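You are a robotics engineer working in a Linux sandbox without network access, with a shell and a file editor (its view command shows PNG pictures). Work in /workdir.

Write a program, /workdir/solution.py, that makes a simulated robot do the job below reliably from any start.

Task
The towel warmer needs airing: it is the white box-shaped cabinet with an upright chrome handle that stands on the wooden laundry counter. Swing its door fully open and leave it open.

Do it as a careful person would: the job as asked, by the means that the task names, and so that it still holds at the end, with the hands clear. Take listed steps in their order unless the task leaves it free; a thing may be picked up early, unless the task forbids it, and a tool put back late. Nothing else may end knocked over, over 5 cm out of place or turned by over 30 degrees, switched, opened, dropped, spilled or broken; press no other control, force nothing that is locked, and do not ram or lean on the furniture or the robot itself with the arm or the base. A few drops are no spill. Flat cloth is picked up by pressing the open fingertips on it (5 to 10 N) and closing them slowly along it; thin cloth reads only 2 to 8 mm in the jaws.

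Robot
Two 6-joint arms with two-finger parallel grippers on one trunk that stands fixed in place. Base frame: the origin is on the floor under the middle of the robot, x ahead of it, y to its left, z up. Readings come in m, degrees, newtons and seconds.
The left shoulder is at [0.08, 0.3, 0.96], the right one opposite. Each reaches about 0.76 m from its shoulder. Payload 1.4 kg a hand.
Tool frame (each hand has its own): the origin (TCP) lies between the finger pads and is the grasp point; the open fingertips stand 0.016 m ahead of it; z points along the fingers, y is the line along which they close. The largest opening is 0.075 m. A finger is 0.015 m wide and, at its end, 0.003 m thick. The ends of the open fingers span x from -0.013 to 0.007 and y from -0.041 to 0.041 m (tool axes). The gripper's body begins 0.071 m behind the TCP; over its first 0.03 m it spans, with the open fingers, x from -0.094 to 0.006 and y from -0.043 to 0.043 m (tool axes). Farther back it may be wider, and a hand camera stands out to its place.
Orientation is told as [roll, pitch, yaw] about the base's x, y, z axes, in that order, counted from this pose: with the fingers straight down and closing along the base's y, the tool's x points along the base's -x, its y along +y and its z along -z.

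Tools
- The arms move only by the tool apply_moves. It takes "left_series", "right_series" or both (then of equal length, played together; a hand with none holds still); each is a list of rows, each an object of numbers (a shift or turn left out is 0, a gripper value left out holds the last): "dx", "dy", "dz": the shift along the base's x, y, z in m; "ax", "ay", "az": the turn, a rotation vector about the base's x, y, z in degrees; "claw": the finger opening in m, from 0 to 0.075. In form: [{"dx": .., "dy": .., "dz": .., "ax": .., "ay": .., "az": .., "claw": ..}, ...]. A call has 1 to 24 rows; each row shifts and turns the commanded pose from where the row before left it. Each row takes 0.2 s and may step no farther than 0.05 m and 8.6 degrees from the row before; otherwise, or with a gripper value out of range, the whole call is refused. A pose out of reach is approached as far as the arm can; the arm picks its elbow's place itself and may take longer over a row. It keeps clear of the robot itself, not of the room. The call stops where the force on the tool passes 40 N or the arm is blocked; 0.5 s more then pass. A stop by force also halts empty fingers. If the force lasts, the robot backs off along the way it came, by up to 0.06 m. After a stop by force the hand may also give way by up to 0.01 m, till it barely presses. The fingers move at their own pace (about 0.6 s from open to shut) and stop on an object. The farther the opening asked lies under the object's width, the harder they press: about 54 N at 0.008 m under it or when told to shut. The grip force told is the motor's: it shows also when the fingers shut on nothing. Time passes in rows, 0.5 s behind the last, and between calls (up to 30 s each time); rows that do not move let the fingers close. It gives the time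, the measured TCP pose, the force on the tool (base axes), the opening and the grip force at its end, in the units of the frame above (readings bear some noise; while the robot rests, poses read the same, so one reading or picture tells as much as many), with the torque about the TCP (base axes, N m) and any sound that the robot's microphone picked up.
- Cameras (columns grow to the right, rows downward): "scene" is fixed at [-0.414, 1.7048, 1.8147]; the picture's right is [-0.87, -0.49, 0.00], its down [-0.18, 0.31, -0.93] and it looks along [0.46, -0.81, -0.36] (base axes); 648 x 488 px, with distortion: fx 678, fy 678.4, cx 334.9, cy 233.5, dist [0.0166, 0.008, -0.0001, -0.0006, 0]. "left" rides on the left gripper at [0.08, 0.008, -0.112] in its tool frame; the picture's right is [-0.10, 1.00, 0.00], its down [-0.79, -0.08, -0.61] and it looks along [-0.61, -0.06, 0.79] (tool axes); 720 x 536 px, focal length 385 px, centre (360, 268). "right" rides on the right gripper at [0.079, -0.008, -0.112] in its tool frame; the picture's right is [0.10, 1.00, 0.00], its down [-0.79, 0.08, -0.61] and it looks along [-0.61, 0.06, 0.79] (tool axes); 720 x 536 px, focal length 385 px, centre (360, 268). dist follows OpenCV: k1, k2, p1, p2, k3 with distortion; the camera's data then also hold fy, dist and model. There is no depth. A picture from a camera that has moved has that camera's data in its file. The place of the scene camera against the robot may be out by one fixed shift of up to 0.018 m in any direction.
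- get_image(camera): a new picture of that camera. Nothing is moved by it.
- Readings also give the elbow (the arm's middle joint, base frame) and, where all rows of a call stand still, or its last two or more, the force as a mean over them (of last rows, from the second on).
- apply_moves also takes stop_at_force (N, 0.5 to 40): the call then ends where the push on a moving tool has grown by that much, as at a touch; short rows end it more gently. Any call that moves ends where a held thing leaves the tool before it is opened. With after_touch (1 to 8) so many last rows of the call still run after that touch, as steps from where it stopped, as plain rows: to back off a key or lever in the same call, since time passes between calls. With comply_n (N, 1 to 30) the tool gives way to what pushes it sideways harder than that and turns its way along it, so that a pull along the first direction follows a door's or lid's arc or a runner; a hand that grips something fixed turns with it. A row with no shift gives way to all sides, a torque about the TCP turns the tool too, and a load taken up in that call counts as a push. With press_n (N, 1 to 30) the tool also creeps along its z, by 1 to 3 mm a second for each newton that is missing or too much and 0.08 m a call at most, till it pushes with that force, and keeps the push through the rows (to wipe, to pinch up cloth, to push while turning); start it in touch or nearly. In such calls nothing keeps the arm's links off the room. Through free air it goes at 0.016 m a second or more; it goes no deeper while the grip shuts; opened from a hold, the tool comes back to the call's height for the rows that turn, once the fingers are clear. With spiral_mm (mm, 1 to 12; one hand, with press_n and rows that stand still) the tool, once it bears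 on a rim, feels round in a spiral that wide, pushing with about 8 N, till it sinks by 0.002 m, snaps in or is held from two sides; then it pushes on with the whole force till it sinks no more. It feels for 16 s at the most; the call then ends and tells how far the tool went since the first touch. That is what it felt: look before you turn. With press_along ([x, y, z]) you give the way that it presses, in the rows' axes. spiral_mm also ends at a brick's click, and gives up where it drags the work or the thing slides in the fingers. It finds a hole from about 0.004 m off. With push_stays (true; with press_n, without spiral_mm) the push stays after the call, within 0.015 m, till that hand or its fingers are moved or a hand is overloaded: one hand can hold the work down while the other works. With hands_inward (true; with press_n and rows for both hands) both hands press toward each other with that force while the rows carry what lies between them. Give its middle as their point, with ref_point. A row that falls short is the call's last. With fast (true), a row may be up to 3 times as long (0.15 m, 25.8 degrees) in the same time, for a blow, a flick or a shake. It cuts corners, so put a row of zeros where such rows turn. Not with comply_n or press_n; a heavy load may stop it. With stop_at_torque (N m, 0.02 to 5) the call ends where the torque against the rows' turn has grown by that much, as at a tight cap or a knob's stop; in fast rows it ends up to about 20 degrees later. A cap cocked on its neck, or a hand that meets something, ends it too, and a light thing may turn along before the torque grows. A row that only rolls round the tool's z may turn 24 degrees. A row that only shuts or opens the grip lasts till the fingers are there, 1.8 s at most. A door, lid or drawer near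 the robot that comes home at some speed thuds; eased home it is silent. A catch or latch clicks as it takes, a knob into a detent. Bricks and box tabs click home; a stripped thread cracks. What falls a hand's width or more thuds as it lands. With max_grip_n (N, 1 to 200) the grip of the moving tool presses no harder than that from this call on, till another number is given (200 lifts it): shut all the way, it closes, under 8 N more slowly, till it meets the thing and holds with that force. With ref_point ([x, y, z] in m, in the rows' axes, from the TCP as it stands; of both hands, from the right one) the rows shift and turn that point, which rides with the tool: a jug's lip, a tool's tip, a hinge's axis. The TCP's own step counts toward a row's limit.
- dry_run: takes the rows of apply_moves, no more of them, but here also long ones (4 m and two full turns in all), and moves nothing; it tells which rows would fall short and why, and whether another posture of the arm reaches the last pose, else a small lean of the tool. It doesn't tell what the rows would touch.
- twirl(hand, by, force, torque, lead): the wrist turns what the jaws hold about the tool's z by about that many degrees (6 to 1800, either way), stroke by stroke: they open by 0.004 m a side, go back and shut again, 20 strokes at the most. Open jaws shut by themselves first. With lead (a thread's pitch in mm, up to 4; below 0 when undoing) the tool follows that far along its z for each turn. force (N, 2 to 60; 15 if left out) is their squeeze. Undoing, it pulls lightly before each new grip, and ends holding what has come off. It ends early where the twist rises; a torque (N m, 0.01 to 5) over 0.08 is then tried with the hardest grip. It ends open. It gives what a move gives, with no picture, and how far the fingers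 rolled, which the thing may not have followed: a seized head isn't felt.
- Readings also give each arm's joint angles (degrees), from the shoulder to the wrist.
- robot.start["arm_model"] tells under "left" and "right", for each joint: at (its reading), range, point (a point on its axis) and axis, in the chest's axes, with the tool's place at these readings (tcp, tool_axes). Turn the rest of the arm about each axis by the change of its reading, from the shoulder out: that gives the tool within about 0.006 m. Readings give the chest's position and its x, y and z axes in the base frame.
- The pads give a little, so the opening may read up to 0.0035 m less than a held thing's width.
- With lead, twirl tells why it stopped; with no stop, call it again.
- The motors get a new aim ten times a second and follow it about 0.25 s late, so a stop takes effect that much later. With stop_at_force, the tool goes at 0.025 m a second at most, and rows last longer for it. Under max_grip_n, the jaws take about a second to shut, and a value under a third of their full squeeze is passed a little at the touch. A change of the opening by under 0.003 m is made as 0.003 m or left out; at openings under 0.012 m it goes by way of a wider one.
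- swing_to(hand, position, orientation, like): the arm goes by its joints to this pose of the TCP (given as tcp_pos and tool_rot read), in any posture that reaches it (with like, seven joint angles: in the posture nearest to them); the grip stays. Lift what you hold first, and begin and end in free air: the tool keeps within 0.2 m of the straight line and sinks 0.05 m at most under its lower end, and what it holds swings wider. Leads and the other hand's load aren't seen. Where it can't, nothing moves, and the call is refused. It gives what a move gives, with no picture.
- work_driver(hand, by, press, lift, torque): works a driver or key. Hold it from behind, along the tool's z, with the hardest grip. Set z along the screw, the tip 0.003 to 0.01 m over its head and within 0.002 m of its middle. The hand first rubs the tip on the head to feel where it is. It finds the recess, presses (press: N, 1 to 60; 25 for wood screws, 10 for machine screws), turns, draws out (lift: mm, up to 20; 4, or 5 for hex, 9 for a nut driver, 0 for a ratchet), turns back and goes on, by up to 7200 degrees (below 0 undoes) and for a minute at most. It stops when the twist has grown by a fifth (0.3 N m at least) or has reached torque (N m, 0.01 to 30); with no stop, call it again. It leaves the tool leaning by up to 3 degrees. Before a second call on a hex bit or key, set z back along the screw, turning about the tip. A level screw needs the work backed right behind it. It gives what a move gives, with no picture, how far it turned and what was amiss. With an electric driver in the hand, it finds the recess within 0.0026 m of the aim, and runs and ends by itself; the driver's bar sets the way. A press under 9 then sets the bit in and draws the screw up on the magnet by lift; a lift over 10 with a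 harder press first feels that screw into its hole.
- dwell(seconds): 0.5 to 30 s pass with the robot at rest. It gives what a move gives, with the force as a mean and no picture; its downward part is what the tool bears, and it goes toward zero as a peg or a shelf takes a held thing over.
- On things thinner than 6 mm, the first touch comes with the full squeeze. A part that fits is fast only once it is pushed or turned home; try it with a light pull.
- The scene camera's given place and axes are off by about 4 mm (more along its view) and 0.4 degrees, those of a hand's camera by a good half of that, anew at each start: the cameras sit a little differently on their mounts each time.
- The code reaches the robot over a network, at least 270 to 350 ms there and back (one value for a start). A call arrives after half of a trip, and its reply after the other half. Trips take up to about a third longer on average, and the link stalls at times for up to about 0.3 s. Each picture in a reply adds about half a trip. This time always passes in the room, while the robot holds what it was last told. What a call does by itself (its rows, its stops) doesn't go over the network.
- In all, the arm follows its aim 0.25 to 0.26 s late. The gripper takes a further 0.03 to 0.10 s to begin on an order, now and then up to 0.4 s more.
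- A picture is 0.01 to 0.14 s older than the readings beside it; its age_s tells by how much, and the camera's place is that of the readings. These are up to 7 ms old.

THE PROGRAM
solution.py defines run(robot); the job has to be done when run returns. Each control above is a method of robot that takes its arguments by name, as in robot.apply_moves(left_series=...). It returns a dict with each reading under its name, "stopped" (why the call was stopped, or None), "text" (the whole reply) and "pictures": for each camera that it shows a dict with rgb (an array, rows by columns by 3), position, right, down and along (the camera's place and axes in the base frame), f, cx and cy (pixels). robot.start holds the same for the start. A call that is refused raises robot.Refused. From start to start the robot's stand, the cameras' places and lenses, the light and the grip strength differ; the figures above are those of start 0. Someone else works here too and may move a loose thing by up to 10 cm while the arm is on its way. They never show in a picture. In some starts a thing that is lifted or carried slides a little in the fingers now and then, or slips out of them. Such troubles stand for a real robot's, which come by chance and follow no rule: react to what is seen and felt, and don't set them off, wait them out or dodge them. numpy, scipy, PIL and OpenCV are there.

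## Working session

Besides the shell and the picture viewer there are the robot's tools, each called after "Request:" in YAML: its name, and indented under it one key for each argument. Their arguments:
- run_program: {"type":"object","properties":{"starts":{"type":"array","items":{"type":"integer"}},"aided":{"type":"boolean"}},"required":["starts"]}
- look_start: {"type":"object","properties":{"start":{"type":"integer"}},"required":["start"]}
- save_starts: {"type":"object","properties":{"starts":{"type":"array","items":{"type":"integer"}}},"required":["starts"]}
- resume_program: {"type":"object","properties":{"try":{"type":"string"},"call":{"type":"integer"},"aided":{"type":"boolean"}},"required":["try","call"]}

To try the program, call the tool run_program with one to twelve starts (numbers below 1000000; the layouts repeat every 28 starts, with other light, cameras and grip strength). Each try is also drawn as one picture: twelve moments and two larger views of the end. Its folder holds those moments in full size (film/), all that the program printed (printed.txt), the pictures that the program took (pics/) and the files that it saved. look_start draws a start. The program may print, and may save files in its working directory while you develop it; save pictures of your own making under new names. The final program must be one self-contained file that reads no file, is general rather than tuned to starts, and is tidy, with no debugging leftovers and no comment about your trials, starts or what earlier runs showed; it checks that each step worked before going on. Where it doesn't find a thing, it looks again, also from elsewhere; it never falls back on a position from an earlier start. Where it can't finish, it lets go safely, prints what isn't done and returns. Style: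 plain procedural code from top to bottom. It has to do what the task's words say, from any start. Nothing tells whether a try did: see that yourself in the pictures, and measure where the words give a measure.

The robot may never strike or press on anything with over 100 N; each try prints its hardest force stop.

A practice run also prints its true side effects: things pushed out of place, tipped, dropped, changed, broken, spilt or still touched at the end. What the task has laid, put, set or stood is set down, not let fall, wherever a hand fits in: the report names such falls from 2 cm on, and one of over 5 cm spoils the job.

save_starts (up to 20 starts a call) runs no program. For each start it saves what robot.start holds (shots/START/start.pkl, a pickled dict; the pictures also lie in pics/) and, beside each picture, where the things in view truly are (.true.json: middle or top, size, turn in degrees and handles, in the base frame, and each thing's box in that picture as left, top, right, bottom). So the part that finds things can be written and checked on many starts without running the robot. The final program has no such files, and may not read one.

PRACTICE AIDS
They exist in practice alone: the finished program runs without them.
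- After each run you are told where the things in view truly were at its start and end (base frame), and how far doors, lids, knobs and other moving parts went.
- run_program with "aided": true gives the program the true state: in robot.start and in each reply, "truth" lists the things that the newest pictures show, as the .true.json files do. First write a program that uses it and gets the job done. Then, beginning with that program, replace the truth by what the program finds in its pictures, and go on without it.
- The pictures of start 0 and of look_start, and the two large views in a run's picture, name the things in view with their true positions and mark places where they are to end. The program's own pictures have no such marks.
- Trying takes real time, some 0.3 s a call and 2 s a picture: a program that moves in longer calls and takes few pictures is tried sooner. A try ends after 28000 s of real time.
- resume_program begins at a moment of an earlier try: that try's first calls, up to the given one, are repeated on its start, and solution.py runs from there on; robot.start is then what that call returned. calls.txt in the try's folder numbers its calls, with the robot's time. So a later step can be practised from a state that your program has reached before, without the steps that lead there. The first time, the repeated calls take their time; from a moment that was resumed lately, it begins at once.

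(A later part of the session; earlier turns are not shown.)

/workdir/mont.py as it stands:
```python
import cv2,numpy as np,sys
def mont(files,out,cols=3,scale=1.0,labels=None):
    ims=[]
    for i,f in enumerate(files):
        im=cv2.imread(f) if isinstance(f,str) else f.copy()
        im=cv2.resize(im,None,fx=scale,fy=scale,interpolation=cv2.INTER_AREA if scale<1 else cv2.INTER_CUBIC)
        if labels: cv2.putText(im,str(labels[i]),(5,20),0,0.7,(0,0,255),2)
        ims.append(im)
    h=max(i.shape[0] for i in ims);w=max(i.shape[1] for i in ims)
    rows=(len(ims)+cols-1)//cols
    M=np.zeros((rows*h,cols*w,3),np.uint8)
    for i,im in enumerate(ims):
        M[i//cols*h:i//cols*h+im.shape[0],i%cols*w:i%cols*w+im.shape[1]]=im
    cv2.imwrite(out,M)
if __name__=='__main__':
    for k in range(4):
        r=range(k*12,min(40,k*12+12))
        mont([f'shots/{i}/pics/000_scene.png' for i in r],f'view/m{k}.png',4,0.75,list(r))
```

View /workdir/view/a.png

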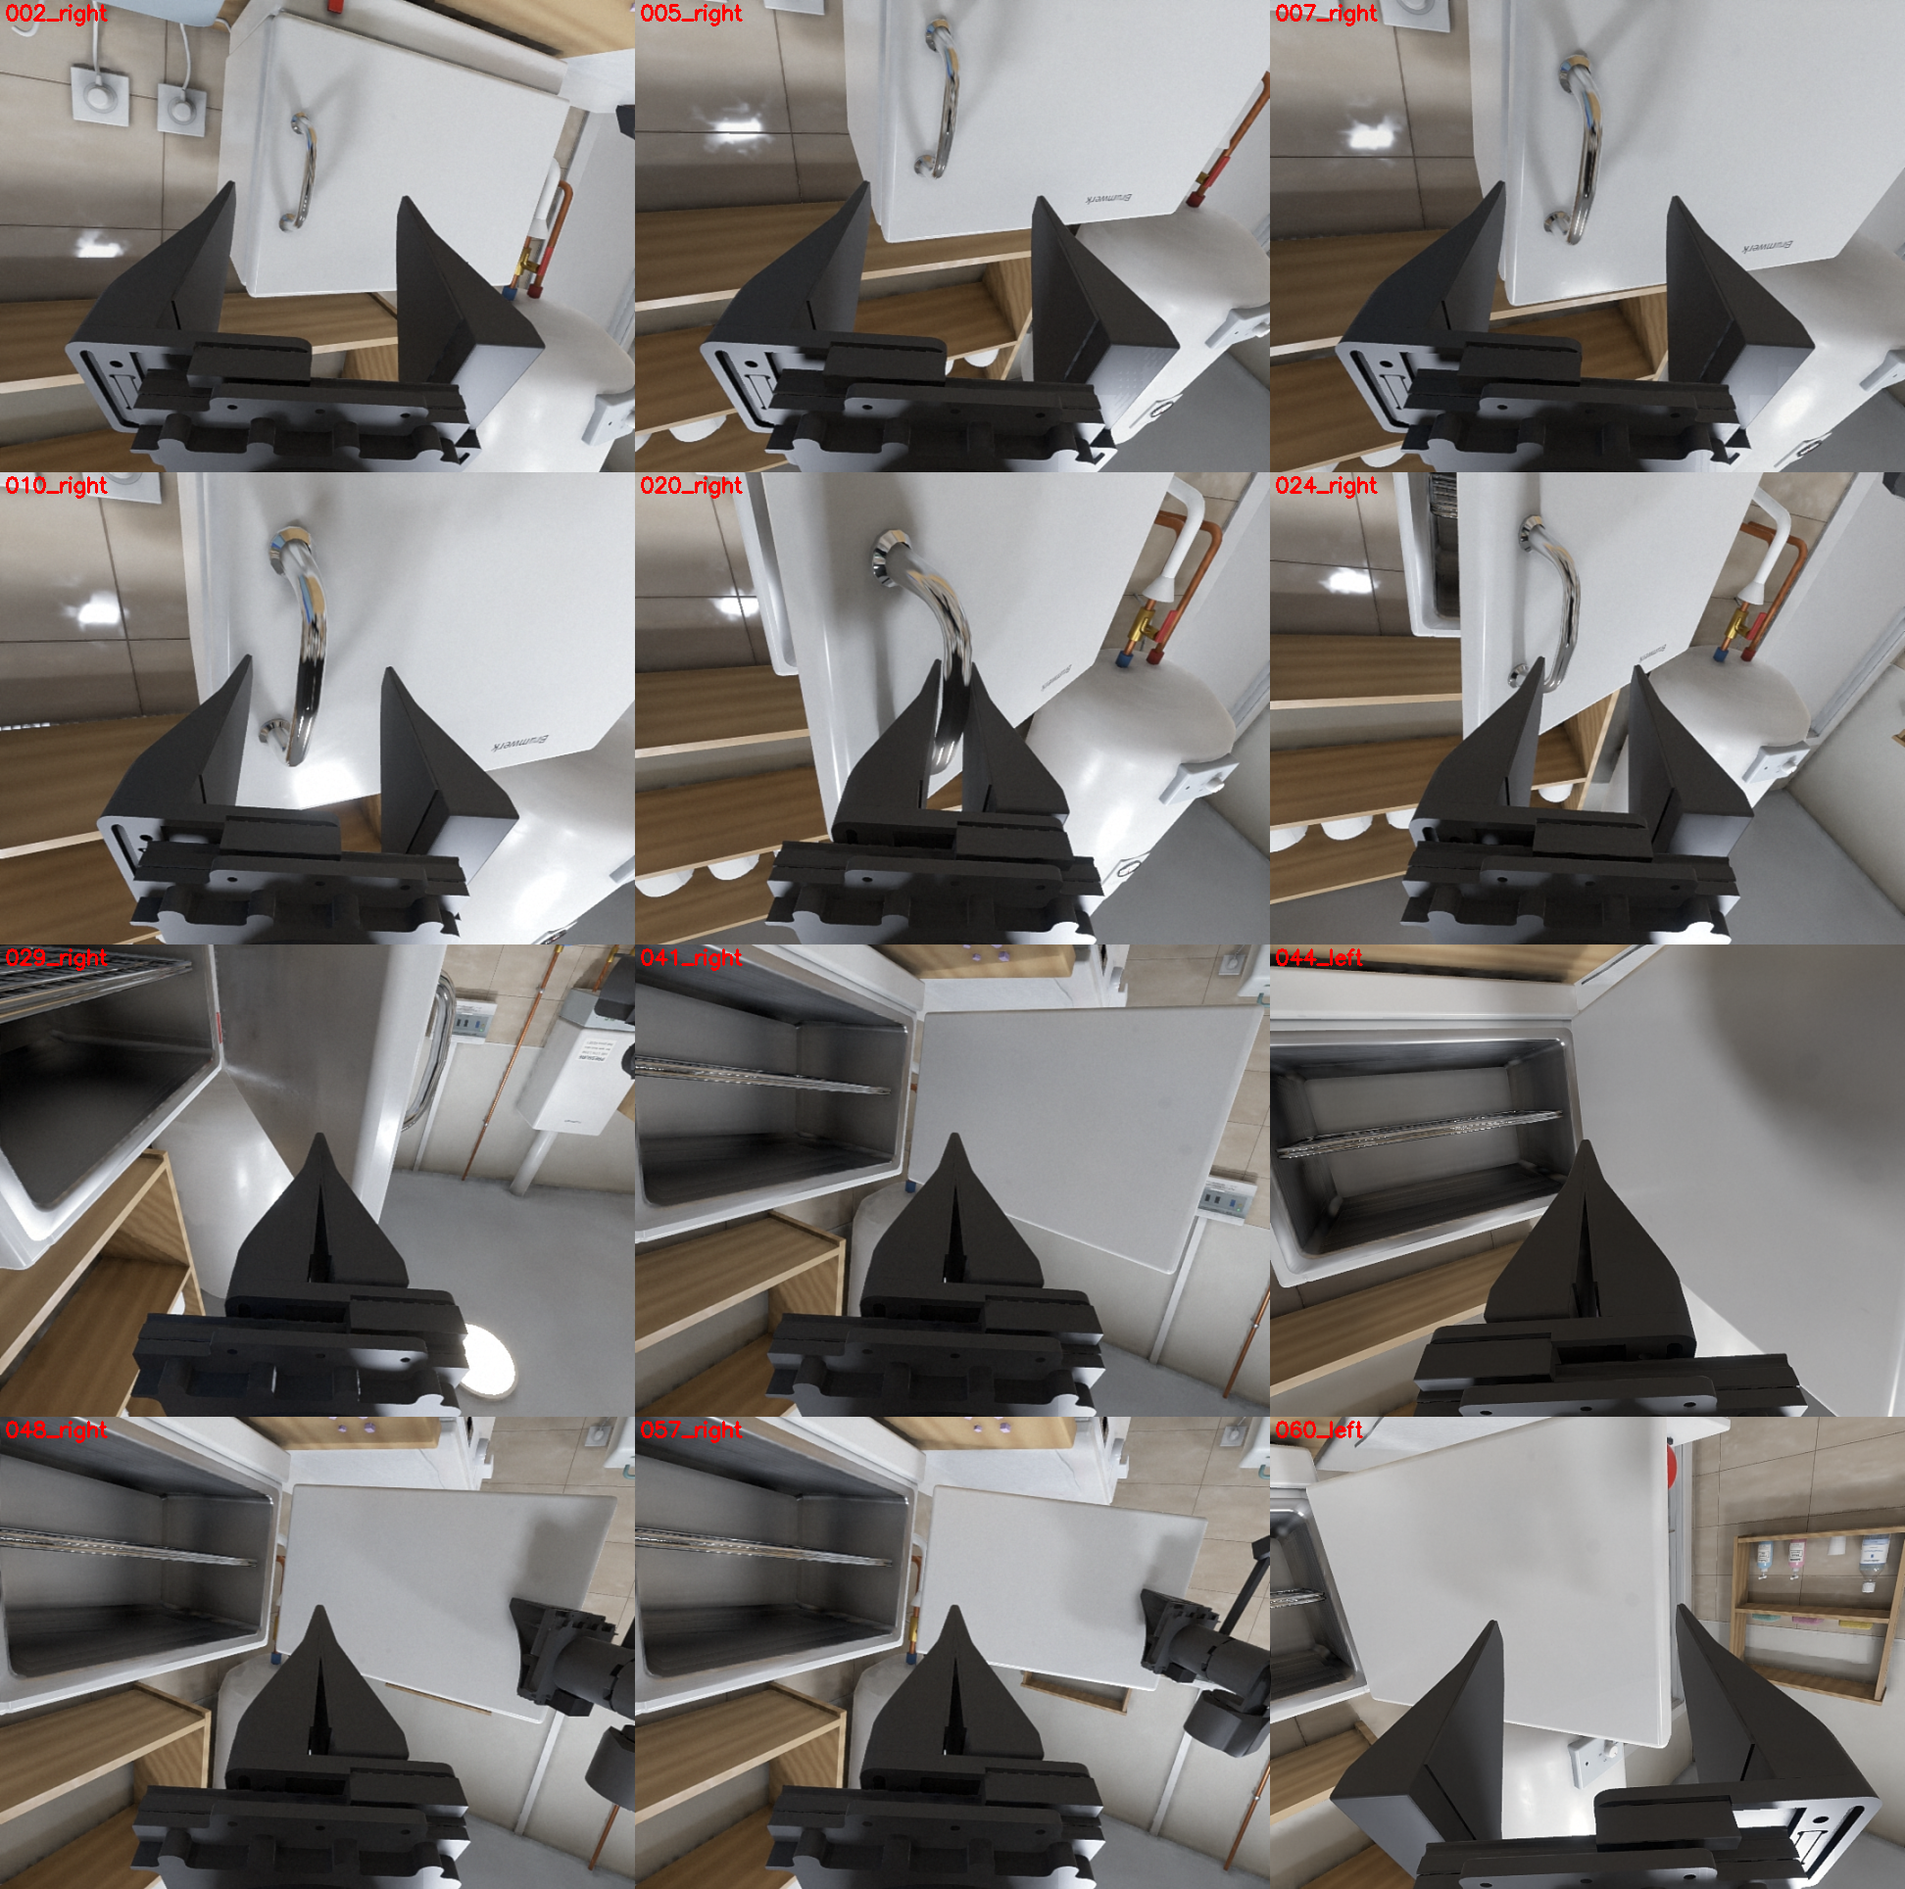

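```bash
cd /workdir; cat > solution.py <<'E'
import numpy as np, pickle
from scipy.spatial.transform import Rotation as Rot
np.set_printoptions(precision=4,suppress=True,linewidth=200)
DOWN=np.diag([-1.,1,-1])
def frame(yaw,down=0):
    return Rot.from_euler('yz',[down-90,yaw],degrees=True).as_matrix()@DOWN
def pose(r,h):
    return np.array(r[h+'_tcp_pos']),Rot.from_euler('xyz',r[h+'_tool_rot'],degrees=True).as_matrix()@DOWN
def W(piv,yaw,L):
    a=np.radians(yaw)
    return np.array([piv[0]+L[0]*np.cos(a)+L[1]*np.sin(a),piv[1]+L[0]*np.sin(a)-L[1]*np.cos(a),L[2]])
def run(robot):
    st={'r':robot.start};aim={h:pose(robot.start,h) for h in('left','right')};log=[]
    def door(r):
        for t in r.get('truth',[]) or []:
            if t['name']=='towel warmer door': return t
    piv=door(robot.start)['pivot']
    def rep(tag,h):
        r=st['r'];p,R=pose(r,h);d=door(r)
        print(tag,r['t'],'err',((p-aim[h][0])*1000).round(),Rot.from_matrix(R@aim[h][1].T).as_rotvec(degrees=True).round(1),'F',r[h+'_ft_force'],'w',r[h+'_width'],'q',r[h+'_joint angles'],'door',d and d['now'],r['stopped'] or '')
    def go(tag,h,pts,step=0.04,claw=None,**kw):
        p,R=aim[h];rows=[]
        for P,A in pts:
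            v=Rot.from_matrix(A@R.T).as_rotvec(degrees=True)
            n=int(max(1,np.ceil(np.linalg.norm(P-p)/step),np.ceil(np.linalg.norm(v)/8)))
            rows+=[dict(zip(['dx','dy','dz','ax','ay','az'],map(float,np.r_[(P-p)/n,v/n])))for _ in range(n)]
            p,R=P,A
        if claw is not None: rows[0]['claw']=claw
        aim[h]=p,R
        for i in range(0,len(rows),24):
            st['r']=robot.apply_moves(**{h+'_series':rows[i:i+24]},**kw)
            if st['r']['stopped']:break
        rep(tag,h)
        if st['r']['stopped']: print(st['r']['text'].split('\n')[0]);aim[h]=pose(st['r'],h)
        return st['r']['stopped']
    def claw(h,w):
        st['r']=robot.apply_moves(**{h+'_series':[{'claw':w}]});rep('claw',h)
    def pic(tag,*cams):
        for c in cams:
            r=robot.get_image(camera=c);d=door(r)
            p=dict(r['pictures'][c]);p.pop('rgb')
            log.append(dict(tag=tag,cam=c,p=p,now=d and d['now'],piv=piv,r={k:v for k,v in st['r'].items() if k not in('pictures','truth')}))
            pickle.dump(log,open('log.pkl','wb'))
    ready={'left':(np.array([0.34,0.28,1.06]),frame(0,25)),'right':(np.array([0.34,-0.28,1.06]),frame(0,25))}
    for h in('right','left'):
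        p,R=aim[h]
        go('ready',h,[(np.array([p[0],p[1],max(p[2]+0.02,1.0)]),frame(0,72)),ready[h]])
    pic('ready','scene','right')
    H=W(piv,225,[0.383,0.04,1.08]);A=frame(-25)
    go('look','right',[(H-0.14*A[:,2],frame(-25,15))]);pic('look','right')
    go('pre','right',[(H-0.055*A[:,2],A)],0.025);pic('pre','right')
    go('in','right',[(H,A)],0.015,claw=0.06)
    claw('right',0)
    go('pull','right',[(W(piv,225-t,[0.383,0.04,1.08]),A) for t in [1,2,3]])
    go('pull','right',[(W(piv,225-t,[0.383,0.04,1.08]),A) for t in np.arange(4,31,2)])
    claw('right',0.036)
    p=aim['right'][0]
    go('out','right',[(p-0.045*A[:,2],A)],0.015);pic('out','right','scene')
    B=frame(40)
    go('round','right',[(W(piv,195,[0.485,0.04,1.1]),frame(0)),(W(piv,195,[0.485,-0.08,1.1]),frame(25))],claw=0);
    go('in','right',[(W(piv,195,[0.36,-0.08,1.1]),B)],0.025)
    go('push','right',[(W(piv,225-t,[0.36,-0.045,1.1]),B) for t in np.arange(30,79,3)])
    p=aim['right'][0]
    go('back','right',[(p-0.08*B[:,2],B),(np.array([0.36,-0.22,1.08]),frame(25,25))]);pic('half','right','scene')
    C=frame(10)
    go('lup','left',[(W(piv,225-78,[0.46,-0.14,1.08]),frame(0,10)),(W(piv,225-78,[0.365,-0.09,1.08]),C)],claw=0)
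    go('lpush','left',[(W(piv,225-t,[0.365,-0.04,1.08]),C) for t in np.arange(75,104,2.5)])
    for k in range(3):
        p=pose(st['r'],'left')[0];t0=(225-np.degrees(np.arctan2(p[1]-piv[1],p[0]-piv[0]))+np.degrees(np.arctan2(0.04,0.365)))
        print('angle',t0)
        go('lfeel','left',[(W(piv,225-t,[0.365,-0.04,1.08]),C) for t in np.linspace(t0,114,5)[1:]],0.0035,stop_at_force=10)
    p=pose(st['r'],'left')[0];t0=(225-np.degrees(np.arctan2(p[1]-piv[1],p[0]-piv[0]))+np.degrees(np.arctan2(0.04,0.365)))
    print('angle',t0)
    p=aim['left'][0]
    go('back','left',[(p-0.08*C[:,2],C),ready['left']]);pic('end','left','right','scene')
E
```

```text
(no output)
```

Request:
run_program:
  starts: [0,10,23,8]
  aided: true

```text
start 0: the program ran to its end; ended at 56 s after 31 calls; force stops 0; side effects: none; picture: runs/004_start0/film.png
truly, at the start (base frame, m): towel warmer door middle [0.818, -0.253, 1.079], turned to 0.0 degrees (shut 0.0, open 110.0); blue flannel middle [0.396, -0.621, 0.948], its own corners [[0.394, -0.843, 0.948], [0.609, -0.631, 0.95], [0.401, -0.41, 0.949], [0.185, -0.622, 0.949]], 100% lying open; table ironing board middle [0.366, -0.652, 0.912], turned -135.0 degrees; capsules drawer middle [0.434, -0.625, 0.744], slid to 0.0 (shut 0.0, open 0.37)
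truly, at the end (base frame, m): towel warmer door middle [0.854, 0.088, 1.079], turned to 110.0 degrees (shut 0.0, open 110.0); towel warmer switch middle [0.712, -0.359, 0.914], turned to -7.0 degrees (shut -7.0, open 7.0); blue flannel middle [0.396, -0.621, 0.948], its own corners [[0.394, -0.843, 0.948], [0.609, -0.631, 0.95], [0.401, -0.41, 0.949], [0.185, -0.622, 0.949]], 100% lying open; table ironing board middle [0.366, -0.652, 0.912], turned -135.0 degrees; bath salt crystal middle [0.754, -0.111, 0.884], turned 82.0 degrees
truly, parts that move: towel warmer door turns from 0 (shut) to 110 (open) degrees: 0 at the start, 0 to 110 on the way, 110 at the end; capsules drawer slides from 0 (shut) to 370 (open) mm: 0 at the start, 0 to 0 on the way, 0 at the end; towel warmer switch turns from -7 (shut) to 7 (open) degrees: -7 at the start, -7 to -7 on the way, -7 at the end; pegs drawer slides from 0 (shut) to 370 (open) mm: 0 at the start, 0 to 0 on the way, 0 at the end; tumble dryer start button slides from 0 (shut) to 2 (open) mm: -0 at the start, -0 to -0 on the way, -0 at the end; tumble dryer program dial turns from 0 (shut) to 315 (open) degrees: -0 at the start, -0 to -0 on the way, -0 at the end
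 -0.8 -1.3] F [-5.1, 1.0, 0.7] w 0.0108 q [4.2, 24.6, 0.0, 96.5, -31.6, 120.4, 0.7] door -0.0 
pull 16.1 err [  4. -10.   4.] [ 0.6 -1.6 -1.7] F [9.6, -0.8, 1.8] w 0.0112 q [5.6, 23.8, 0.0, 98.4, -33.5, 122.3, 0.5] door 1.3 
pull 19.8 err [ -1. -13.   0.] [ 0.9 -0.9 -2.4] F [-0.9, -2.5, 0.1] w 0.0116 q [29.6, 19.8, 0.0, 103.9, -34.5, 147.0, 0.6] door 28.1 
claw 21.1 err [-1. -4. -1.] [ 0.1  0.  -0.5] F [-2.3, -1.8, -0.6] w 0.0356 q [30.4, 19.8, 0.0, 103.5, -33.2, 145.9, 0.2] door 28.1 
out 22.6 err [ 2. -0. -5.] [-0.3  0.7 -0. ] F [5.0, 3.2, 1.0] w 0.0356 q [35.6, 15.8, 0.0, 109.2, -33.8, 150.6, 0.4] door 28.7 
round 26.3 err [-4.  1. -5.] [-0.   0.4 -0.1] F [-4.9, 1.8, -3.4] w 0.0 q [-12.9, -7.2, 0.0, 129.7, -32.1, 52.3, -0.2] door 28.7 
in 28.3 err [-3. -3.  5.] [-0.1 -0.6 -0.6] F [-8.8, 0.9, -1.6] w 0.0 q [-9.6, 22.8, 0.0, 93.9, -27.3, 41.1, 0.0] door 28.7 
push 32.7 err [-1. -3.  5.] [ 0.6 -0.4  0. ] F [-11.5, -6.3, -2.2] w 0.0 q [30.0, 37.9, 0.0, 71.0, -19.6, 80.0, 0.3] door 79.1 
back 35.5 err [6. 0. 5.] [ 0.3 -0.7 -0.4] F [2.1, 1.5, 2.4] w 0.0 q [7.6, -34.4, 0.0, 127.4, 22.2, 74.5, -7.2] door 79.1 
lup 39.9 err [-4. -0.  3.] [ 0.1  0.4 -0.3] F [-6.7, 5.8, -0.1] w 0.0 q [38.9, 31.5, 0.0, 85.2, -26.1, 138.6, 0.3] door 79.1 
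lpush 43.2 err [-3. -1.  6.] [ 0.3 -0.4  0.1] F [-9.6, 1.9, -1.6] w 0.0 q [15.6, 40.9, 0.0, 69.9, -21.3, 115.8, -0.4] door 102.3 
angle 102.01827257424316
lfeel 47.5 err [-25. -15.   5.] [0.5 0.1 0.1] F [3.1, -1.5, 0.5] w 0.0 q [11.8, 50.6, 0.0, 52.7, -13.3, 111.9, -0.6] door 110.0 stopped in row 17 (left hand): the force on the tool changed by as much as was asked; the commanded pose now lies on the row's line, as far along as the tool got
t: 47.5
angle 109.5122861918689
lfeel 49.2 err [-24. -16.   5.] [ 0.4  0.1 -0.1] F [0.8, -0.8, 1.0] w 0.0 q [11.9, 50.7, 0.0, 52.5, -13.1, 111.8, -0.4] door 110.0 stopped in row 4 (left hand): the force on the tool changed by as much as was asked; the commanded pose now lies on the row's line, as far along as the tool got
t: 49.2
angle 109.50788212998525
lfeel 50.6 err [-24. -16.   5.] [ 0.4  0.1 -0.2] F [1.1, -0.1, -0.5] w 0.0 q [11.9, 50.7, 0.0, 52.4, -13.1, 111.7, -0.4] door 110.0 stopped in row 3 (left hand): the force on the tool changed by as much as was asked; the commanded pose now lies on the row's line, as far along as the tool got
t: 50.6
angle 109.47485749377375
back 53.9 err [2. 0. 4.] [-0.2 -0.9  0.5] F [2.1, -3.3, 2.5] w 0.0 q [7.8, -44.4, 0.0, 135.7, 23.0, 97.4, 3.6] door 110.0

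start 10: the program ran to its end; ended at 52 s after 31 calls; force stops 0; side effects: none; picture: runs/004_start10/film.png
truly, at the start (base frame, m): towel warmer door middle [0.782, -0.147, 1.079], turned to 0.0 degrees (shut 0.0, open 110.0); blue flannel middle [0.361, -0.515, 0.948], its own corners [[0.359, -0.737, 0.948], [0.574, -0.525, 0.95], [0.365, -0.305, 0.949], [0.15, -0.516, 0.949]], 100% lying open; table ironing board middle [0.331, -0.546, 0.912], turned -135.0 degrees; capsules drawer middle [0.399, -0.519, 0.744], slid to 0.0 (shut 0.0, open 0.37); iron heat dial middle [0.506, -0.739, 0.959], turned to 0.0 degrees (shut 0.0, open 270.0); iron middle [0.516, -0.728, 0.956], turned -135.0 degrees
truly, at the end (base frame, m): towel warmer door middle [0.819, 0.194, 1.079], turned to 110.0 degrees (shut 0.0, open 110.0); blue flannel middle [0.361, -0.515, 0.948], its own corners [[0.359, -0.737, 0.948], [0.574, -0.525, 0.95], [0.365, -0.305, 0.949], [0.15, -0.516, 0.949]], 100% lying open; table ironing board middle [0.331, -0.546, 0.912], turned -135.0 degrees; towel warmer switch middle [0.677, -0.253, 0.914], turned to -7.0 degrees (shut -7.0, open 7.0)
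truly, parts that move: towel warmer door turns from 0 (shut) to 110 (open) degrees: 0 at the start, 0 to 110 on the way, 110 at the end; capsules drawer slides from 0 (shut) to 370 (open) mm: 0 at the start, 0 to 0 on the way, 0 at the end; iron heat dial turns from 0 (shut) to 270 (open) degrees: 0 at the start, 0 to 0 on the way, 0 at the end; towel warmer switch turns from -7 (shut) to 7 (open) degrees: -7 at the start, -7 to -7 on the way, -7 at the end; pegs drawer slides from 0 (shut) to 370 (open) mm: 0 at the start, 0 to 0 on the way, 0 at the end; tumble dryer start button slides from 0 (shut) to 2 (open) mm: -0 at the start, -0 to -0 on the way, -0 at the end; tumble dryer program dial turns from 0 (shut) to 315 (open) degrees: -0 at the start, -0 to -0 on the way, -0 at the end
.4] F [-4.8, -0.8, 0.4] w 0.0113 q [18.9, 21.8, 0.0, 100.5, -32.8, 134.3, 1.0] door -0.0 
pull 14.8 err [  8. -11.   3.] [ 1.2 -1.  -0.6] F [10.0, -3.1, 0.5] w 0.0113 q [19.5, 21.7, 0.0, 100.5, -32.8, 135.1, 1.1] door 0.1 
pull 18.4 err [ -2. -16.   3.] [ 2.8 -1.7 -4.1] F [-4.5, -5.7, 0.3] w 0.0113 q [43.4, 27.0, 0.0, 92.9, -30.7, 162.6, 2.5] door 26.9 
claw 19.6 err [-1. -4.  3.] [ 0.7 -0.6 -0.7] F [-2.8, -3.5, -0.3] w 0.0363 q [44.1, 27.1, 0.0, 92.6, -30.4, 159.9, 0.2] door 27.0 
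out 21.0 err [ 4.  1. -5.] [-0.1  0.2  0.2] F [3.8, 3.6, 0.7] w 0.0363 q [49.4, 25.7, 0.0, 96.1, -31.4, 164.2, 0.1] door 28.0 
round 24.3 err [ 1. -1.  2.] [-0.2 -0.7 -0.3] F [1.0, 2.4, 2.5] w 0.0 q [8.3, -15.9, 0.0, 135.6, -30.3, 73.5, -0.4] door 28.0 
in 26.3 err [-2.  0.  3.] [-0.  -0.7 -0.1] F [-9.0, -0.1, -1.9] w 0.0 q [4.9, 14.9, 0.0, 105.1, -30.6, 55.0, -0.1] door 28.0 
push 30.6 err [ 0. -3.  6.] [ 0.6 -0.3  0.1] F [-10.4, -10.6, -3.2] w 0.0 q [41.5, 48.0, 0.0, 53.2, -11.9, 91.4, 0.3] door 77.9 
back 33.8 err [ 3. -0.  2.] [ 0.2 -0.  -0.2] F [3.1, 2.7, 2.3] w 0.0 q [7.5, -34.6, 0.0, 127.7, 22.8, 74.3, -7.3] door 77.9 
lup 37.1 err [-3. -2. -1.] [-0.1  0.4 -0.6] F [-6.2, 3.3, -0.8] w 0.0 q [29.9, 13.4, 0.0, 111.6, -34.6, 129.2, 0.3] door 77.9 
lpush 40.3 err [-2. -1.  4.] [ 0.3 -0.4 -0. ] F [-7.0, 0.9, -2.2] w 0.0 q [4.0, 28.8, 0.0, 89.9, -29.2, 104.0, -0.3] door 103.2 
angle 102.17830471567538
lfeel 44.5 err [-26. -16.   6.] [ 0.4  0.1 -0.1] F [1.0, 0.6, 1.1] w 0.0 q [0.8, 37.2, 0.0, 75.8, -23.0, 100.7, -0.4] door 110.0 stopped in row 17 (left hand): the force on the tool changed by as much as was asked; the commanded pose now lies on the row's line, as far along as the tool got
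t: 44.5
angle 109.30334795193865
lfeel 46.1 err [-26. -16.   6.] [ 0.4  0.1 -0.1] F [-1.0, -0.7, 1.4] w 0.0 q [0.9, 37.2, 0.0, 75.8, -22.9, 100.8, -0.4] door 110.0 stopped in row 4 (left hand): the force on the tool changed by as much as was asked; the commanded pose now lies on the row's line, as far along as the tool got
t: 46.1
angle 109.29507106062619
lfeel 47.4 err [-26. -16.   6.] [ 0.4  0.1 -0.1] F [-0.8, -0.3, 0.6] w 0.0 q [0.9, 37.2, 0.0, 75.8, -22.9, 100.8, -0.4] door 110.0 stopped in row 3 (left hand): the force on the tool changed by as much as was asked; the commanded pose now lies on the row's line, as far along as the tool got
t: 47.4
angle 109.28679033448269
back 50.5 err [2. 2. 3.] [ 0.1 -0.9  0.5] F [-0.2, 0.4, -1.0] w 0.0 q [7.2, -44.3, 0.0, 136.1, 22.5, 97.0, 3.1] door 110.0

start 23: the program ran to its end; ended at 52 s after 31 calls; force stops 0; side effects: none; picture: runs/004_start23/film.png
truly, at the start (base frame, m): towel warmer door middle [0.711, -0.218, 1.079], turned to 0.0 degrees (shut 0.0, open 110.0); blue flannel middle [0.29, -0.586, 0.948], its own corners [[0.288, -0.808, 0.948], [0.503, -0.596, 0.95], [0.294, -0.375, 0.949], [0.079, -0.587, 0.949]], 100% lying open; table ironing board middle [0.26, -0.617, 0.912], turned -135.0 degrees; capsules drawer middle [0.328, -0.59, 0.744], slid to 0.0 (shut 0.0, open 0.37); iron heat dial middle [0.435, -0.81, 0.959], turned to 0.0 degrees (shut 0.0, open 270.0); towel warmer switch middle [0.606, -0.324, 0.914], turned to -7.0 degrees (shut -7.0, open 7.0); iron middle [0.445, -0.799, 0.956], turned -135.0 degrees
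truly, at the end (base frame, m): towel warmer door middle [0.748, 0.123, 1.079], turned to 110.0 degrees (shut 0.0, open 110.0); towel warmer switch middle [0.606, -0.324, 0.914], turned to -7.0 degrees (shut -7.0, open 7.0); bath salt crystal middle [0.647, -0.076, 0.884], turned 82.0 degrees; bath salt crystal middle [0.671, -0.104, 0.883], turned 84.0 degrees; blue flannel middle [0.29, -0.586, 0.948], its own corners [[0.288, -0.808, 0.948], [0.503, -0.596, 0.95], [0.294, -0.375, 0.949], [0.079, -0.587, 0.949]], 100% lying open; bath salt crystal middle [0.676, -0.04, 0.883], turned 68.0 degrees; table ironing board middle [0.26, -0.617, 0.912], turned -135.0 degrees; bath salt crystal middle [0.705, -0.066, 0.883], turned 96.0 degrees; bath salt crystal middle [0.705, -0.016, 0.884], turned 55.0 degrees
truly, parts that move: towel warmer door turns from 0 (shut) to 110 (open) degrees: 0 at the start, 0 to 110 on the way, 110 at the end; capsules drawer slides from 0 (shut) to 370 (open) mm: 0 at the start, 0 to 0 on the way, 0 at the end; iron heat dial turns from 0 (shut) to 270 (open) degrees: 0 at the start, 0 to 0 on the way, 0 at the end; towel warmer switch turns from -7 (shut) to 7 (open) degrees: -7 at the start, -7 to -7 on the way, -7 at the end; pegs drawer slides from 0 (shut) to 370 (open) mm: 0 at the start, 0 to 0 on the way, 0 at the end; tumble dryer start button slides from 0 (shut) to 2 (open) mm: -0 at the start, -0 to -0 on the way, -0 at the end; tumble dryer power button slides from 0 (shut) to 2 (open) mm: -0 at the start, -0 to -0 on the way, -0 at the end; tumble dryer program dial turns from 0 (shut) to 315 (open) degrees: -0 at the start, -0 to -0 on the way, -0 at the end
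1. ] F [-5.8, -0.7, -0.7] w 0.0116 q [11.4, 4.1, 0.0, 122.6, -36.6, 127.3, 1.6] door -0.0 
pull 14.8 err [ 5. -8.  1.] [ 2.1 -1.4 -1.9] F [6.2, -2.4, 0.3] w 0.0113 q [13.4, 3.7, 0.0, 123.5, -37.6, 130.4, 2.2] door 1.4 
pull 18.4 err [  3. -11.  -1.] [ 2.9 -1.3 -2.5] F [-0.6, -5.8, 0.8] w 0.0118 q [42.8, 7.1, 0.0, 119.6, -36.3, 160.3, 3.6] door 28.5 
claw 19.6 err [ 1. -4. -2.] [ 0.7  0.  -0.7] F [-1.4, -0.9, -1.8] w 0.0357 q [43.5, 7.1, 0.0, 119.5, -35.6, 159.3, 1.4] door 28.5 
out 21.3 err [ 2. -0. -2.] [-0.3  0.3  0.1] F [2.3, 2.4, 1.3] w 0.0357 q [50.8, 4.6, 0.0, 122.6, -36.8, 165.7, 0.1] door 28.5 
round 24.7 err [-3.  0. -9.] [-0.3  0.8 -0.2] F [-1.3, 1.9, -0.1] w 0.0 q [-9.6, -35.3, 0.0, 147.5, -21.1, 55.5, -0.5] door 28.5 
in 26.7 err [-2. -2. -3.] [-0.1  0.5 -0.5] F [-7.6, 0.3, -0.4] w 0.0 q [-6.5, 0.2, 0.0, 122.3, -31.9, 44.0, -0.3] door 28.5 
push 31.0 err [-1. -4.  3.] [ 0.6 -0.1  0.2] F [-5.4, -5.2, -2.8] w 0.0 q [40.6, 22.6, 0.0, 94.5, -27.5, 90.4, 0.4] door 78.6 
back 33.9 err [ 2.  2. -4.] [-0.   0.5 -0. ] F [1.0, 0.6, 0.1] w 0.0 q [8.2, -34.6, 0.0, 128.6, 22.5, 74.8, -7.2] door 78.6 
lup 37.7 err [ 0. -3. -0.] [-0.2 -0.  -0.6] F [-5.0, 4.5, -1.2] w 0.0 q [44.6, 11.2, 0.0, 114.7, -35.9, 144.0, 0.2] door 78.6 
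lpush 40.9 err [-3. -0.  2.] [ 0.4 -0.4  0. ] F [-5.8, 1.0, -1.6] w 0.0 q [14.7, 16.5, 0.0, 108.0, -35.1, 114.7, -0.5] door 104.9 
angle 102.06075964944804
lfeel 44.4 err [-36. -22.   3.] [0.7 0.5 0.1] F [0.4, -0.5, 1.6] w 0.0 q [11.4, 21.4, 0.0, 100.3, -31.3, 111.6, -0.7] door 110.0 stopped in row 14 (left hand): the force on the tool changed by as much as was asked; the commanded pose now lies on the row's line, as far along as the tool got
t: 44.4
angle 107.49463662194452
lfeel 46.0 err [-36. -22.   3.] [0.4 0.2 0.2] F [1.0, -0.4, 1.4] w 0.0 q [11.4, 21.4, 0.0, 100.4, -31.7, 111.6, -0.4] door 110.0 stopped in row 4 (left hand): the force on the tool changed by as much as was asked; the commanded pose now lies on the row's line, as far along as the tool got
t: 46.0
angle 107.48156898267375
lfeel 47.6 err [-36. -22.   3.] [ 0.  -0.1 -0.1] F [1.6, -1.2, 1.5] w 0.0 q [11.3, 21.4, 0.0, 100.7, -32.3, 111.2, -0.1] door 110.0 stopped in row 4 (left hand): the force on the tool changed by as much as was asked; the commanded pose now lies on the row's line, as far along as the tool got
t: 47.6
angle 107.45547527050508
back 50.3 err [ 1. -3.  3.] [-0.5 -0.7  0.2] F [0.7, -1.8, -1.3] w 0.0 q [8.4, -44.4, 0.0, 135.9, 23.0, 97.7, 4.0] door 110.0

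start 8: the program ran to its end; ended at 53 s after 31 calls; force stops 0; side effects: none; picture: runs/004_start8/film.png
truly, at the start (base frame, m): towel warmer door middle [0.782, -0.218, 1.079], turned to 0.0 degrees (shut 0.0, open 110.0); blue flannel middle [0.361, -0.586, 0.948], its own corners [[0.359, -0.808, 0.948], [0.574, -0.596, 0.95], [0.365, -0.375, 0.949], [0.15, -0.587, 0.949]], 100% lying open; table ironing board middle [0.331, -0.617, 0.912], turned -135.0 degrees; capsules drawer middle [0.399, -0.59, 0.744], slid to 0.0 (shut 0.0, open 0.37); towel warmer switch middle [0.677, -0.324, 0.914], turned to -7.0 degrees (shut -7.0, open 7.0)
truly, at the end (base frame, m): towel warmer door middle [0.819, 0.123, 1.079], turned to 110.0 degrees (shut 0.0, open 110.0); blue flannel middle [0.361, -0.586, 0.948], its own corners [[0.359, -0.808, 0.948], [0.574, -0.596, 0.95], [0.365, -0.375, 0.949], [0.15, -0.587, 0.949]], 100% lying open; table ironing board middle [0.331, -0.617, 0.912], turned -135.0 degrees; bath salt crystal middle [0.718, -0.076, 0.884], turned 82.0 degrees
truly, parts that move: towel warmer door turns from 0 (shut) to 110 (open) degrees: 0 at the start, 0 to 110 on the way, 110 at the end; capsules drawer slides from 0 (shut) to 370 (open) mm: 0 at the start, 0 to 0 on the way, 0 at the end; towel warmer switch turns from -7 (shut) to 7 (open) degrees: -7 at the start, -7 to -7 on the way, -7 at the end; pegs drawer slides from 0 (shut) to 370 (open) mm: 0 at the start, 0 to 0 on the way, 0 at the end; tumble dryer program dial turns from 0 (shut) to 315 (open) degrees: -0 at the start, -0 to -0 on the way, -0 at the end
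-1.1  0.   1.3] F [-5.1, 1.0, -0.7] w 0.0114 q [9.7, 18.2, 0.0, 105.4, -34.1, 123.5, -1.3] door 0.0 
pull 14.8 err [ 6. -2.  3.] [-1.7  0.2  1.1] F [9.2, 0.7, 1.9] w 0.0114 q [11.2, 17.5, 0.0, 106.3, -34.5, 125.1, -2.0] door 1.2 
pull 18.4 err [-1. -6.  7.] [-1.   0.1 -0.4] F [-4.2, -5.0, 1.1] w 0.0107 q [36.8, 17.1, 0.0, 106.1, -34.0, 152.2, -1.7] door 27.9 
claw 19.6 err [-1. -5.  5.] [ 0.  -0.3 -0.4] F [-2.7, -3.1, 0.1] w 0.0356 q [36.8, 17.2, 0.0, 106.1, -33.9, 152.1, -0.4] door 27.9 
out 21.0 err [ 3.  1. -3.] [-0.7  0.7  0.3] F [5.4, 3.1, 1.1] w 0.0356 q [42.7, 14.8, 0.0, 110.2, -33.9, 157.4, 0.0] door 27.9 
round 24.3 err [-2. -1. -6.] [-0.3  0.8 -0.4] F [-2.6, 1.6, -2.4] w 0.0 q [-7.1, -16.2, 0.0, 136.5, -29.2, 58.3, -0.5] door 27.9 
in 26.4 err [-2. -4.  1.] [ 0.   0.  -0.7] F [-7.4, -0.1, -1.5] w 0.0 q [-5.6, 14.9, 0.0, 105.0, -29.7, 45.1, -0.1] door 27.9 
push 30.7 err [-2. -3.  4.] [0.5 0.1 0. ] F [-6.9, -5.5, -2.5] w 0.0 q [35.5, 35.2, 0.0, 75.1, -20.6, 85.4, 0.5] door 76.6 
back 33.6 err [ 2.  0. -1.] [ 0.1  0.1 -0.6] F [2.2, 2.0, 0.9] w 0.0 q [7.9, -35.0, 0.0, 128.4, 22.6, 75.1, -7.0] door 76.6 
lup 37.1 err [-3. -1. -1.] [ 0.1  0.7 -0.3] F [-6.1, 5.0, -0.9] w 0.0 q [38.1, 21.4, 0.0, 100.7, -31.1, 137.8, 0.5] door 76.6 
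lpush 40.4 err [-3. -1.  3.] [ 0.2 -0.4  0. ] F [-7.6, 1.4, -1.9] w 0.0 q [12.7, 31.0, 0.0, 86.9, -28.3, 112.7, -0.3] door 102.4 
angle 101.97667454541948
lfeel 44.9 err [-22. -14.   5.] [0.4 0.3 0.1] F [0.9, -0.1, 0.5] w 0.0 q [8.6, 39.5, 0.0, 72.0, -21.3, 108.7, -0.4] door 110.0 stopped in row 18 (left hand): the force on the tool changed by as much as was asked; the commanded pose now lies on the row's line, as far along as the tool got
t: 44.9
angle 109.9113733863647
lfeel 46.6 err [-22. -15.   3.] [0.4 0.4 0.1] F [-0.5, -1.1, 0.1] w 0.0 q [8.7, 39.5, 0.0, 72.1, -21.3, 108.8, -0.4] door 110.0 stopped in row 5 (left hand): the force on the tool changed by as much as was asked; the commanded pose now lies on the row's line, as far along as the tool got
t: 46.6
angle 109.85196814974555
lfeel 48.1 err [-22. -14.   4.] [ 0.3  0.  -0. ] F [3.7, -1.2, 1.9] w 0.0 q [8.7, 39.5, 0.0, 72.5, -22.0, 108.7, -0.3] door 110.0 stopped in row 4 (left hand): the force on the tool changed by as much as was asked; the commanded pose now lies on the row's line, as far along as the tool got
t: 48.1
angle 109.88168041325461
back 51.2 err [2. 0. 1.] [-0.5 -1.2  0.2] F [0.9, -2.6, 2.2] w 0.0 q [7.5, -44.7, 0.0, 136.9, 21.8, 96.9, 3.6] door 110.0
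```

```bash
cd /workdir; head -6 runs/004_start23/printed.txt; ls runs/004_start23 runs/004_start23/pics | tr '\n' ' '; python3 - <<'E'
from mont import *
import glob
f=[];l=[]
for s in (0,10,23,8):
    p=sorted(glob.glob(f'runs/004_start{s}/pics/*scene.png'))[1:]
    f+=p;l+=[f'{s} '+x[-13:-4] for x in p]
mont(f,'view/a.png',4,0.7,l)
E
```

```text
ready 2.5 err [ 1. -2.  3.] [-0.3  0.3 -0. ] F [0.8, -0.4, 2.6] w 0.075 q [7.2, -43.7, 0.0, 135.0, 24.2, 96.7, 2.8] door 0.0 
ready 5.1 err [-1. -0.  2.] [-0.   0.3  0.2] F [-0.9, 0.5, 0.0] w 0.075 q [8.0, -44.1, 0.0, 135.3, 24.4, 97.4, 3.5] door 0.0 
look 7.8 err [ 1. -2. -4.] [-0.4  0.6  0.2] F [-2.5, -3.8, -4.0] w 0.075 q [27.2, -17.8, 0.0, 125.6, 6.5, 139.6, 18.3] door 0.0 
pre 9.9 err [1. 2. 6.] [ 0.4 -0.5  0.1] F [-1.0, -0.1, 2.3] w 0.075 q [17.7, -5.1, 0.0, 130.9, -36.2, 132.7, 0.4] door 0.0 
in 12.0 err [-2.  0. -1.] [ 0.1  0.2 -0. ] F [-6.7, -1.2, -0.7] w 0.0601 q [11.4, 4.1, 0.0, 122.9, -36.7, 126.5, 0.2] door 0.0 
claw 13.4 err [-2. -1.  0.] [ 1.4 -0.6 -1. ] F [-5.8, -0.7, -0.7] w 0.0116 q [11.4, 4.1, 0.0, 122.6, -36.6, 127.3, 1.6] door -0.0 
runs/004_start23: calls.txt film film.png log.pkl pics printed.txt solution.py  runs/004_start23/pics: 000_left.json 000_left.png 000_right.json 000_right.png 000_scene.json 000_scene.png 004_scene.json 004_scene.png 005_right.json 005_right.png 007_right.json 007_right.png 009_right.json 009_right.png 018_right.json 018_right.png 019_scene.json 019_scene.png 025_right.json 025_right.png 026_scene.json 026_scene.png 035_left.json 035_left.png 036_right.json 036_right.png 038_scene.json 038_scene.png 
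```

View /workdir/view/a.png

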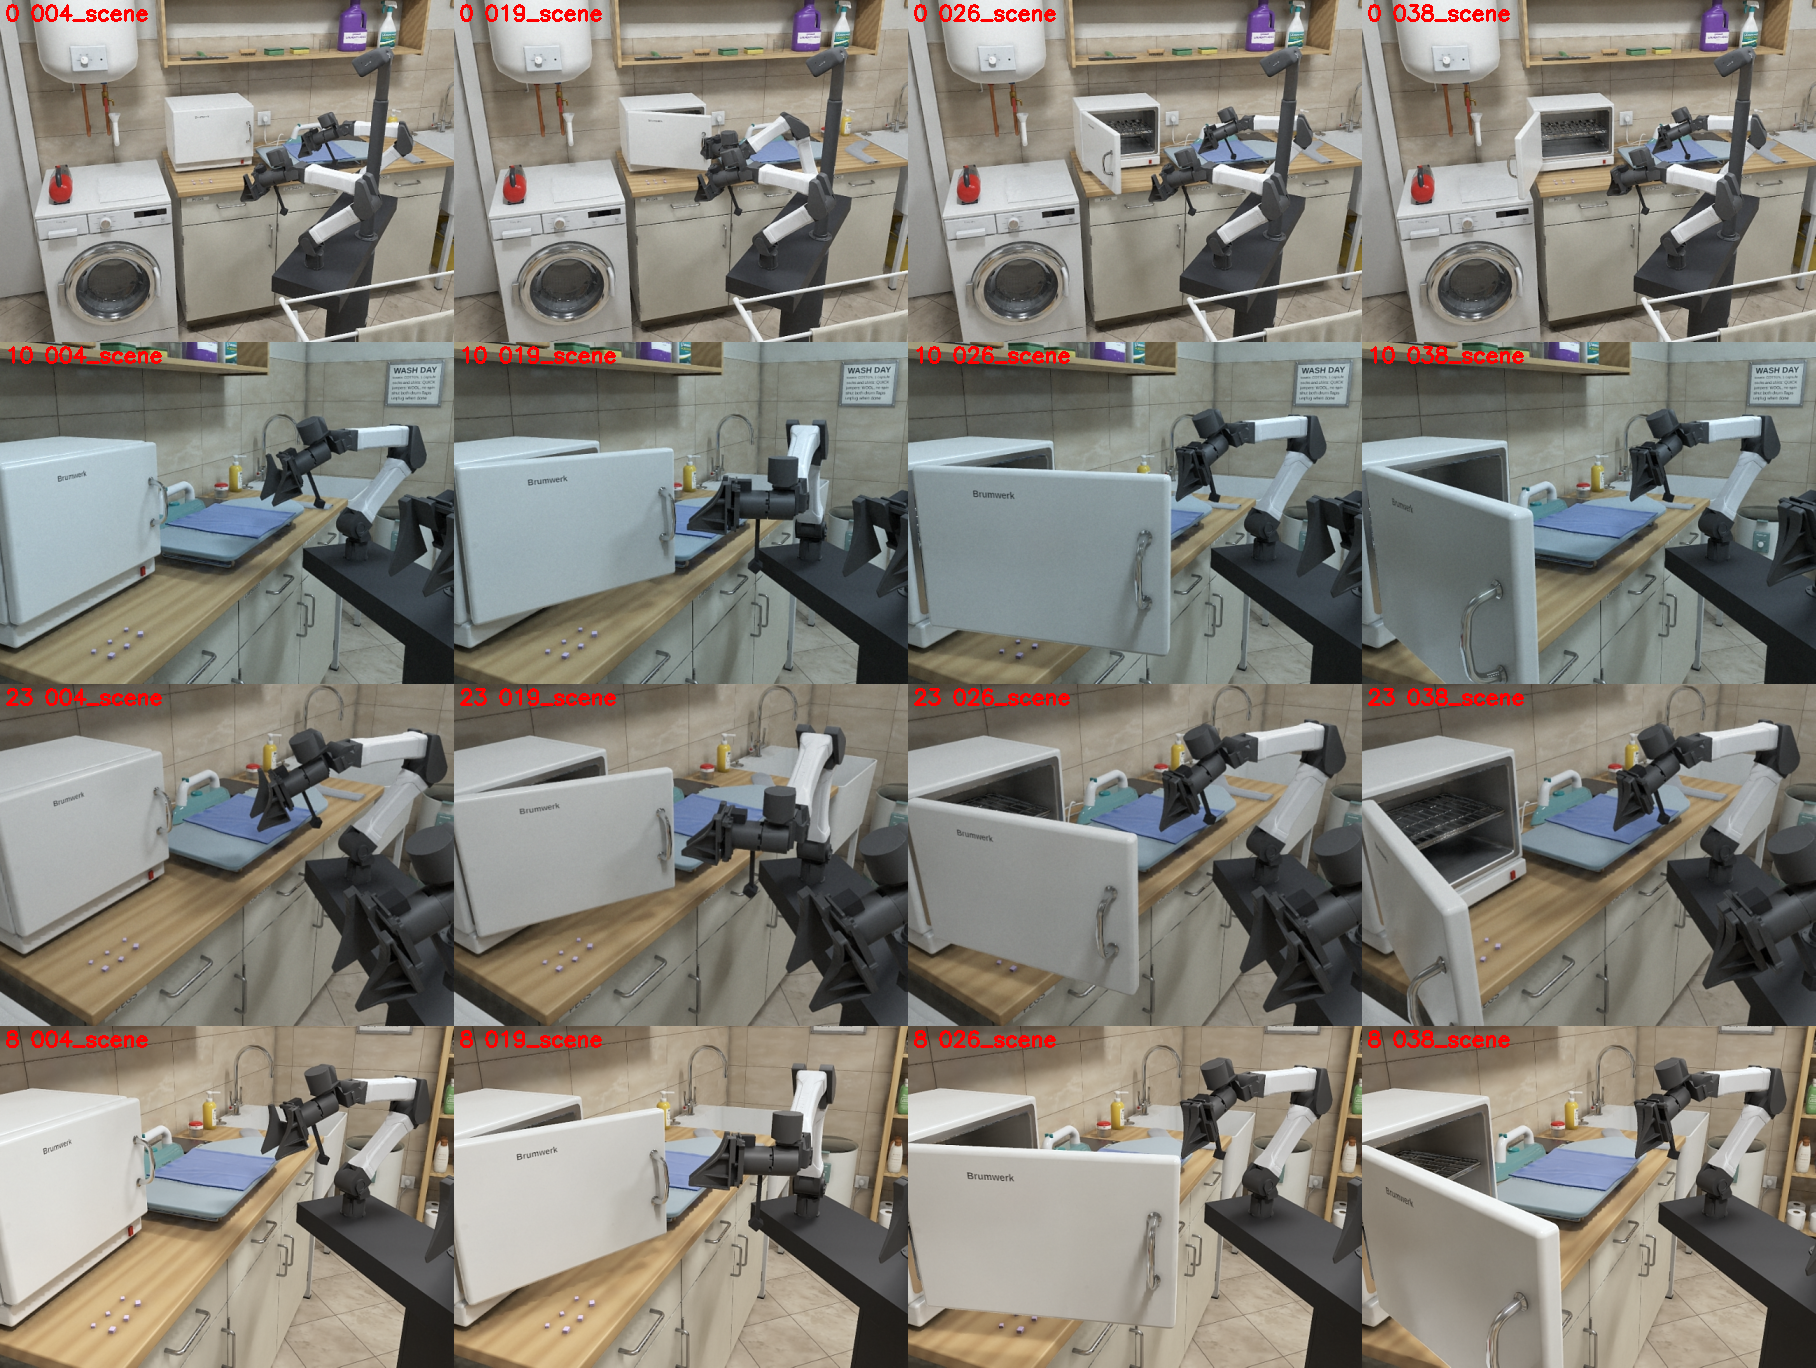

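```bash
cd /workdir; sed -i 's/^DOWN=np.diag/_f=open("trace.txt","w",buffering=1)\ndef print(*a): _f.write(" ".join(map(str,a))+"\\n")\nDOWN=np.diag/' solution.py; head -8 solution.py; cp solution.py aided.py
```

```text
import numpy as np, pickle
from scipy.spatial.transform import Rotation as Rot
np.set_printoptions(precision=4,suppress=True,linewidth=200)
_f=open("trace.txt","w",buffering=1)
def print(*a): _f.write(" ".join(map(str,a))+"\n")
DOWN=np.diag([-1.,1,-1])
def frame(yaw,down=0):
    return Rot.from_euler('yz',[down-90,yaw],degrees=True).as_matrix()@DOWN
```

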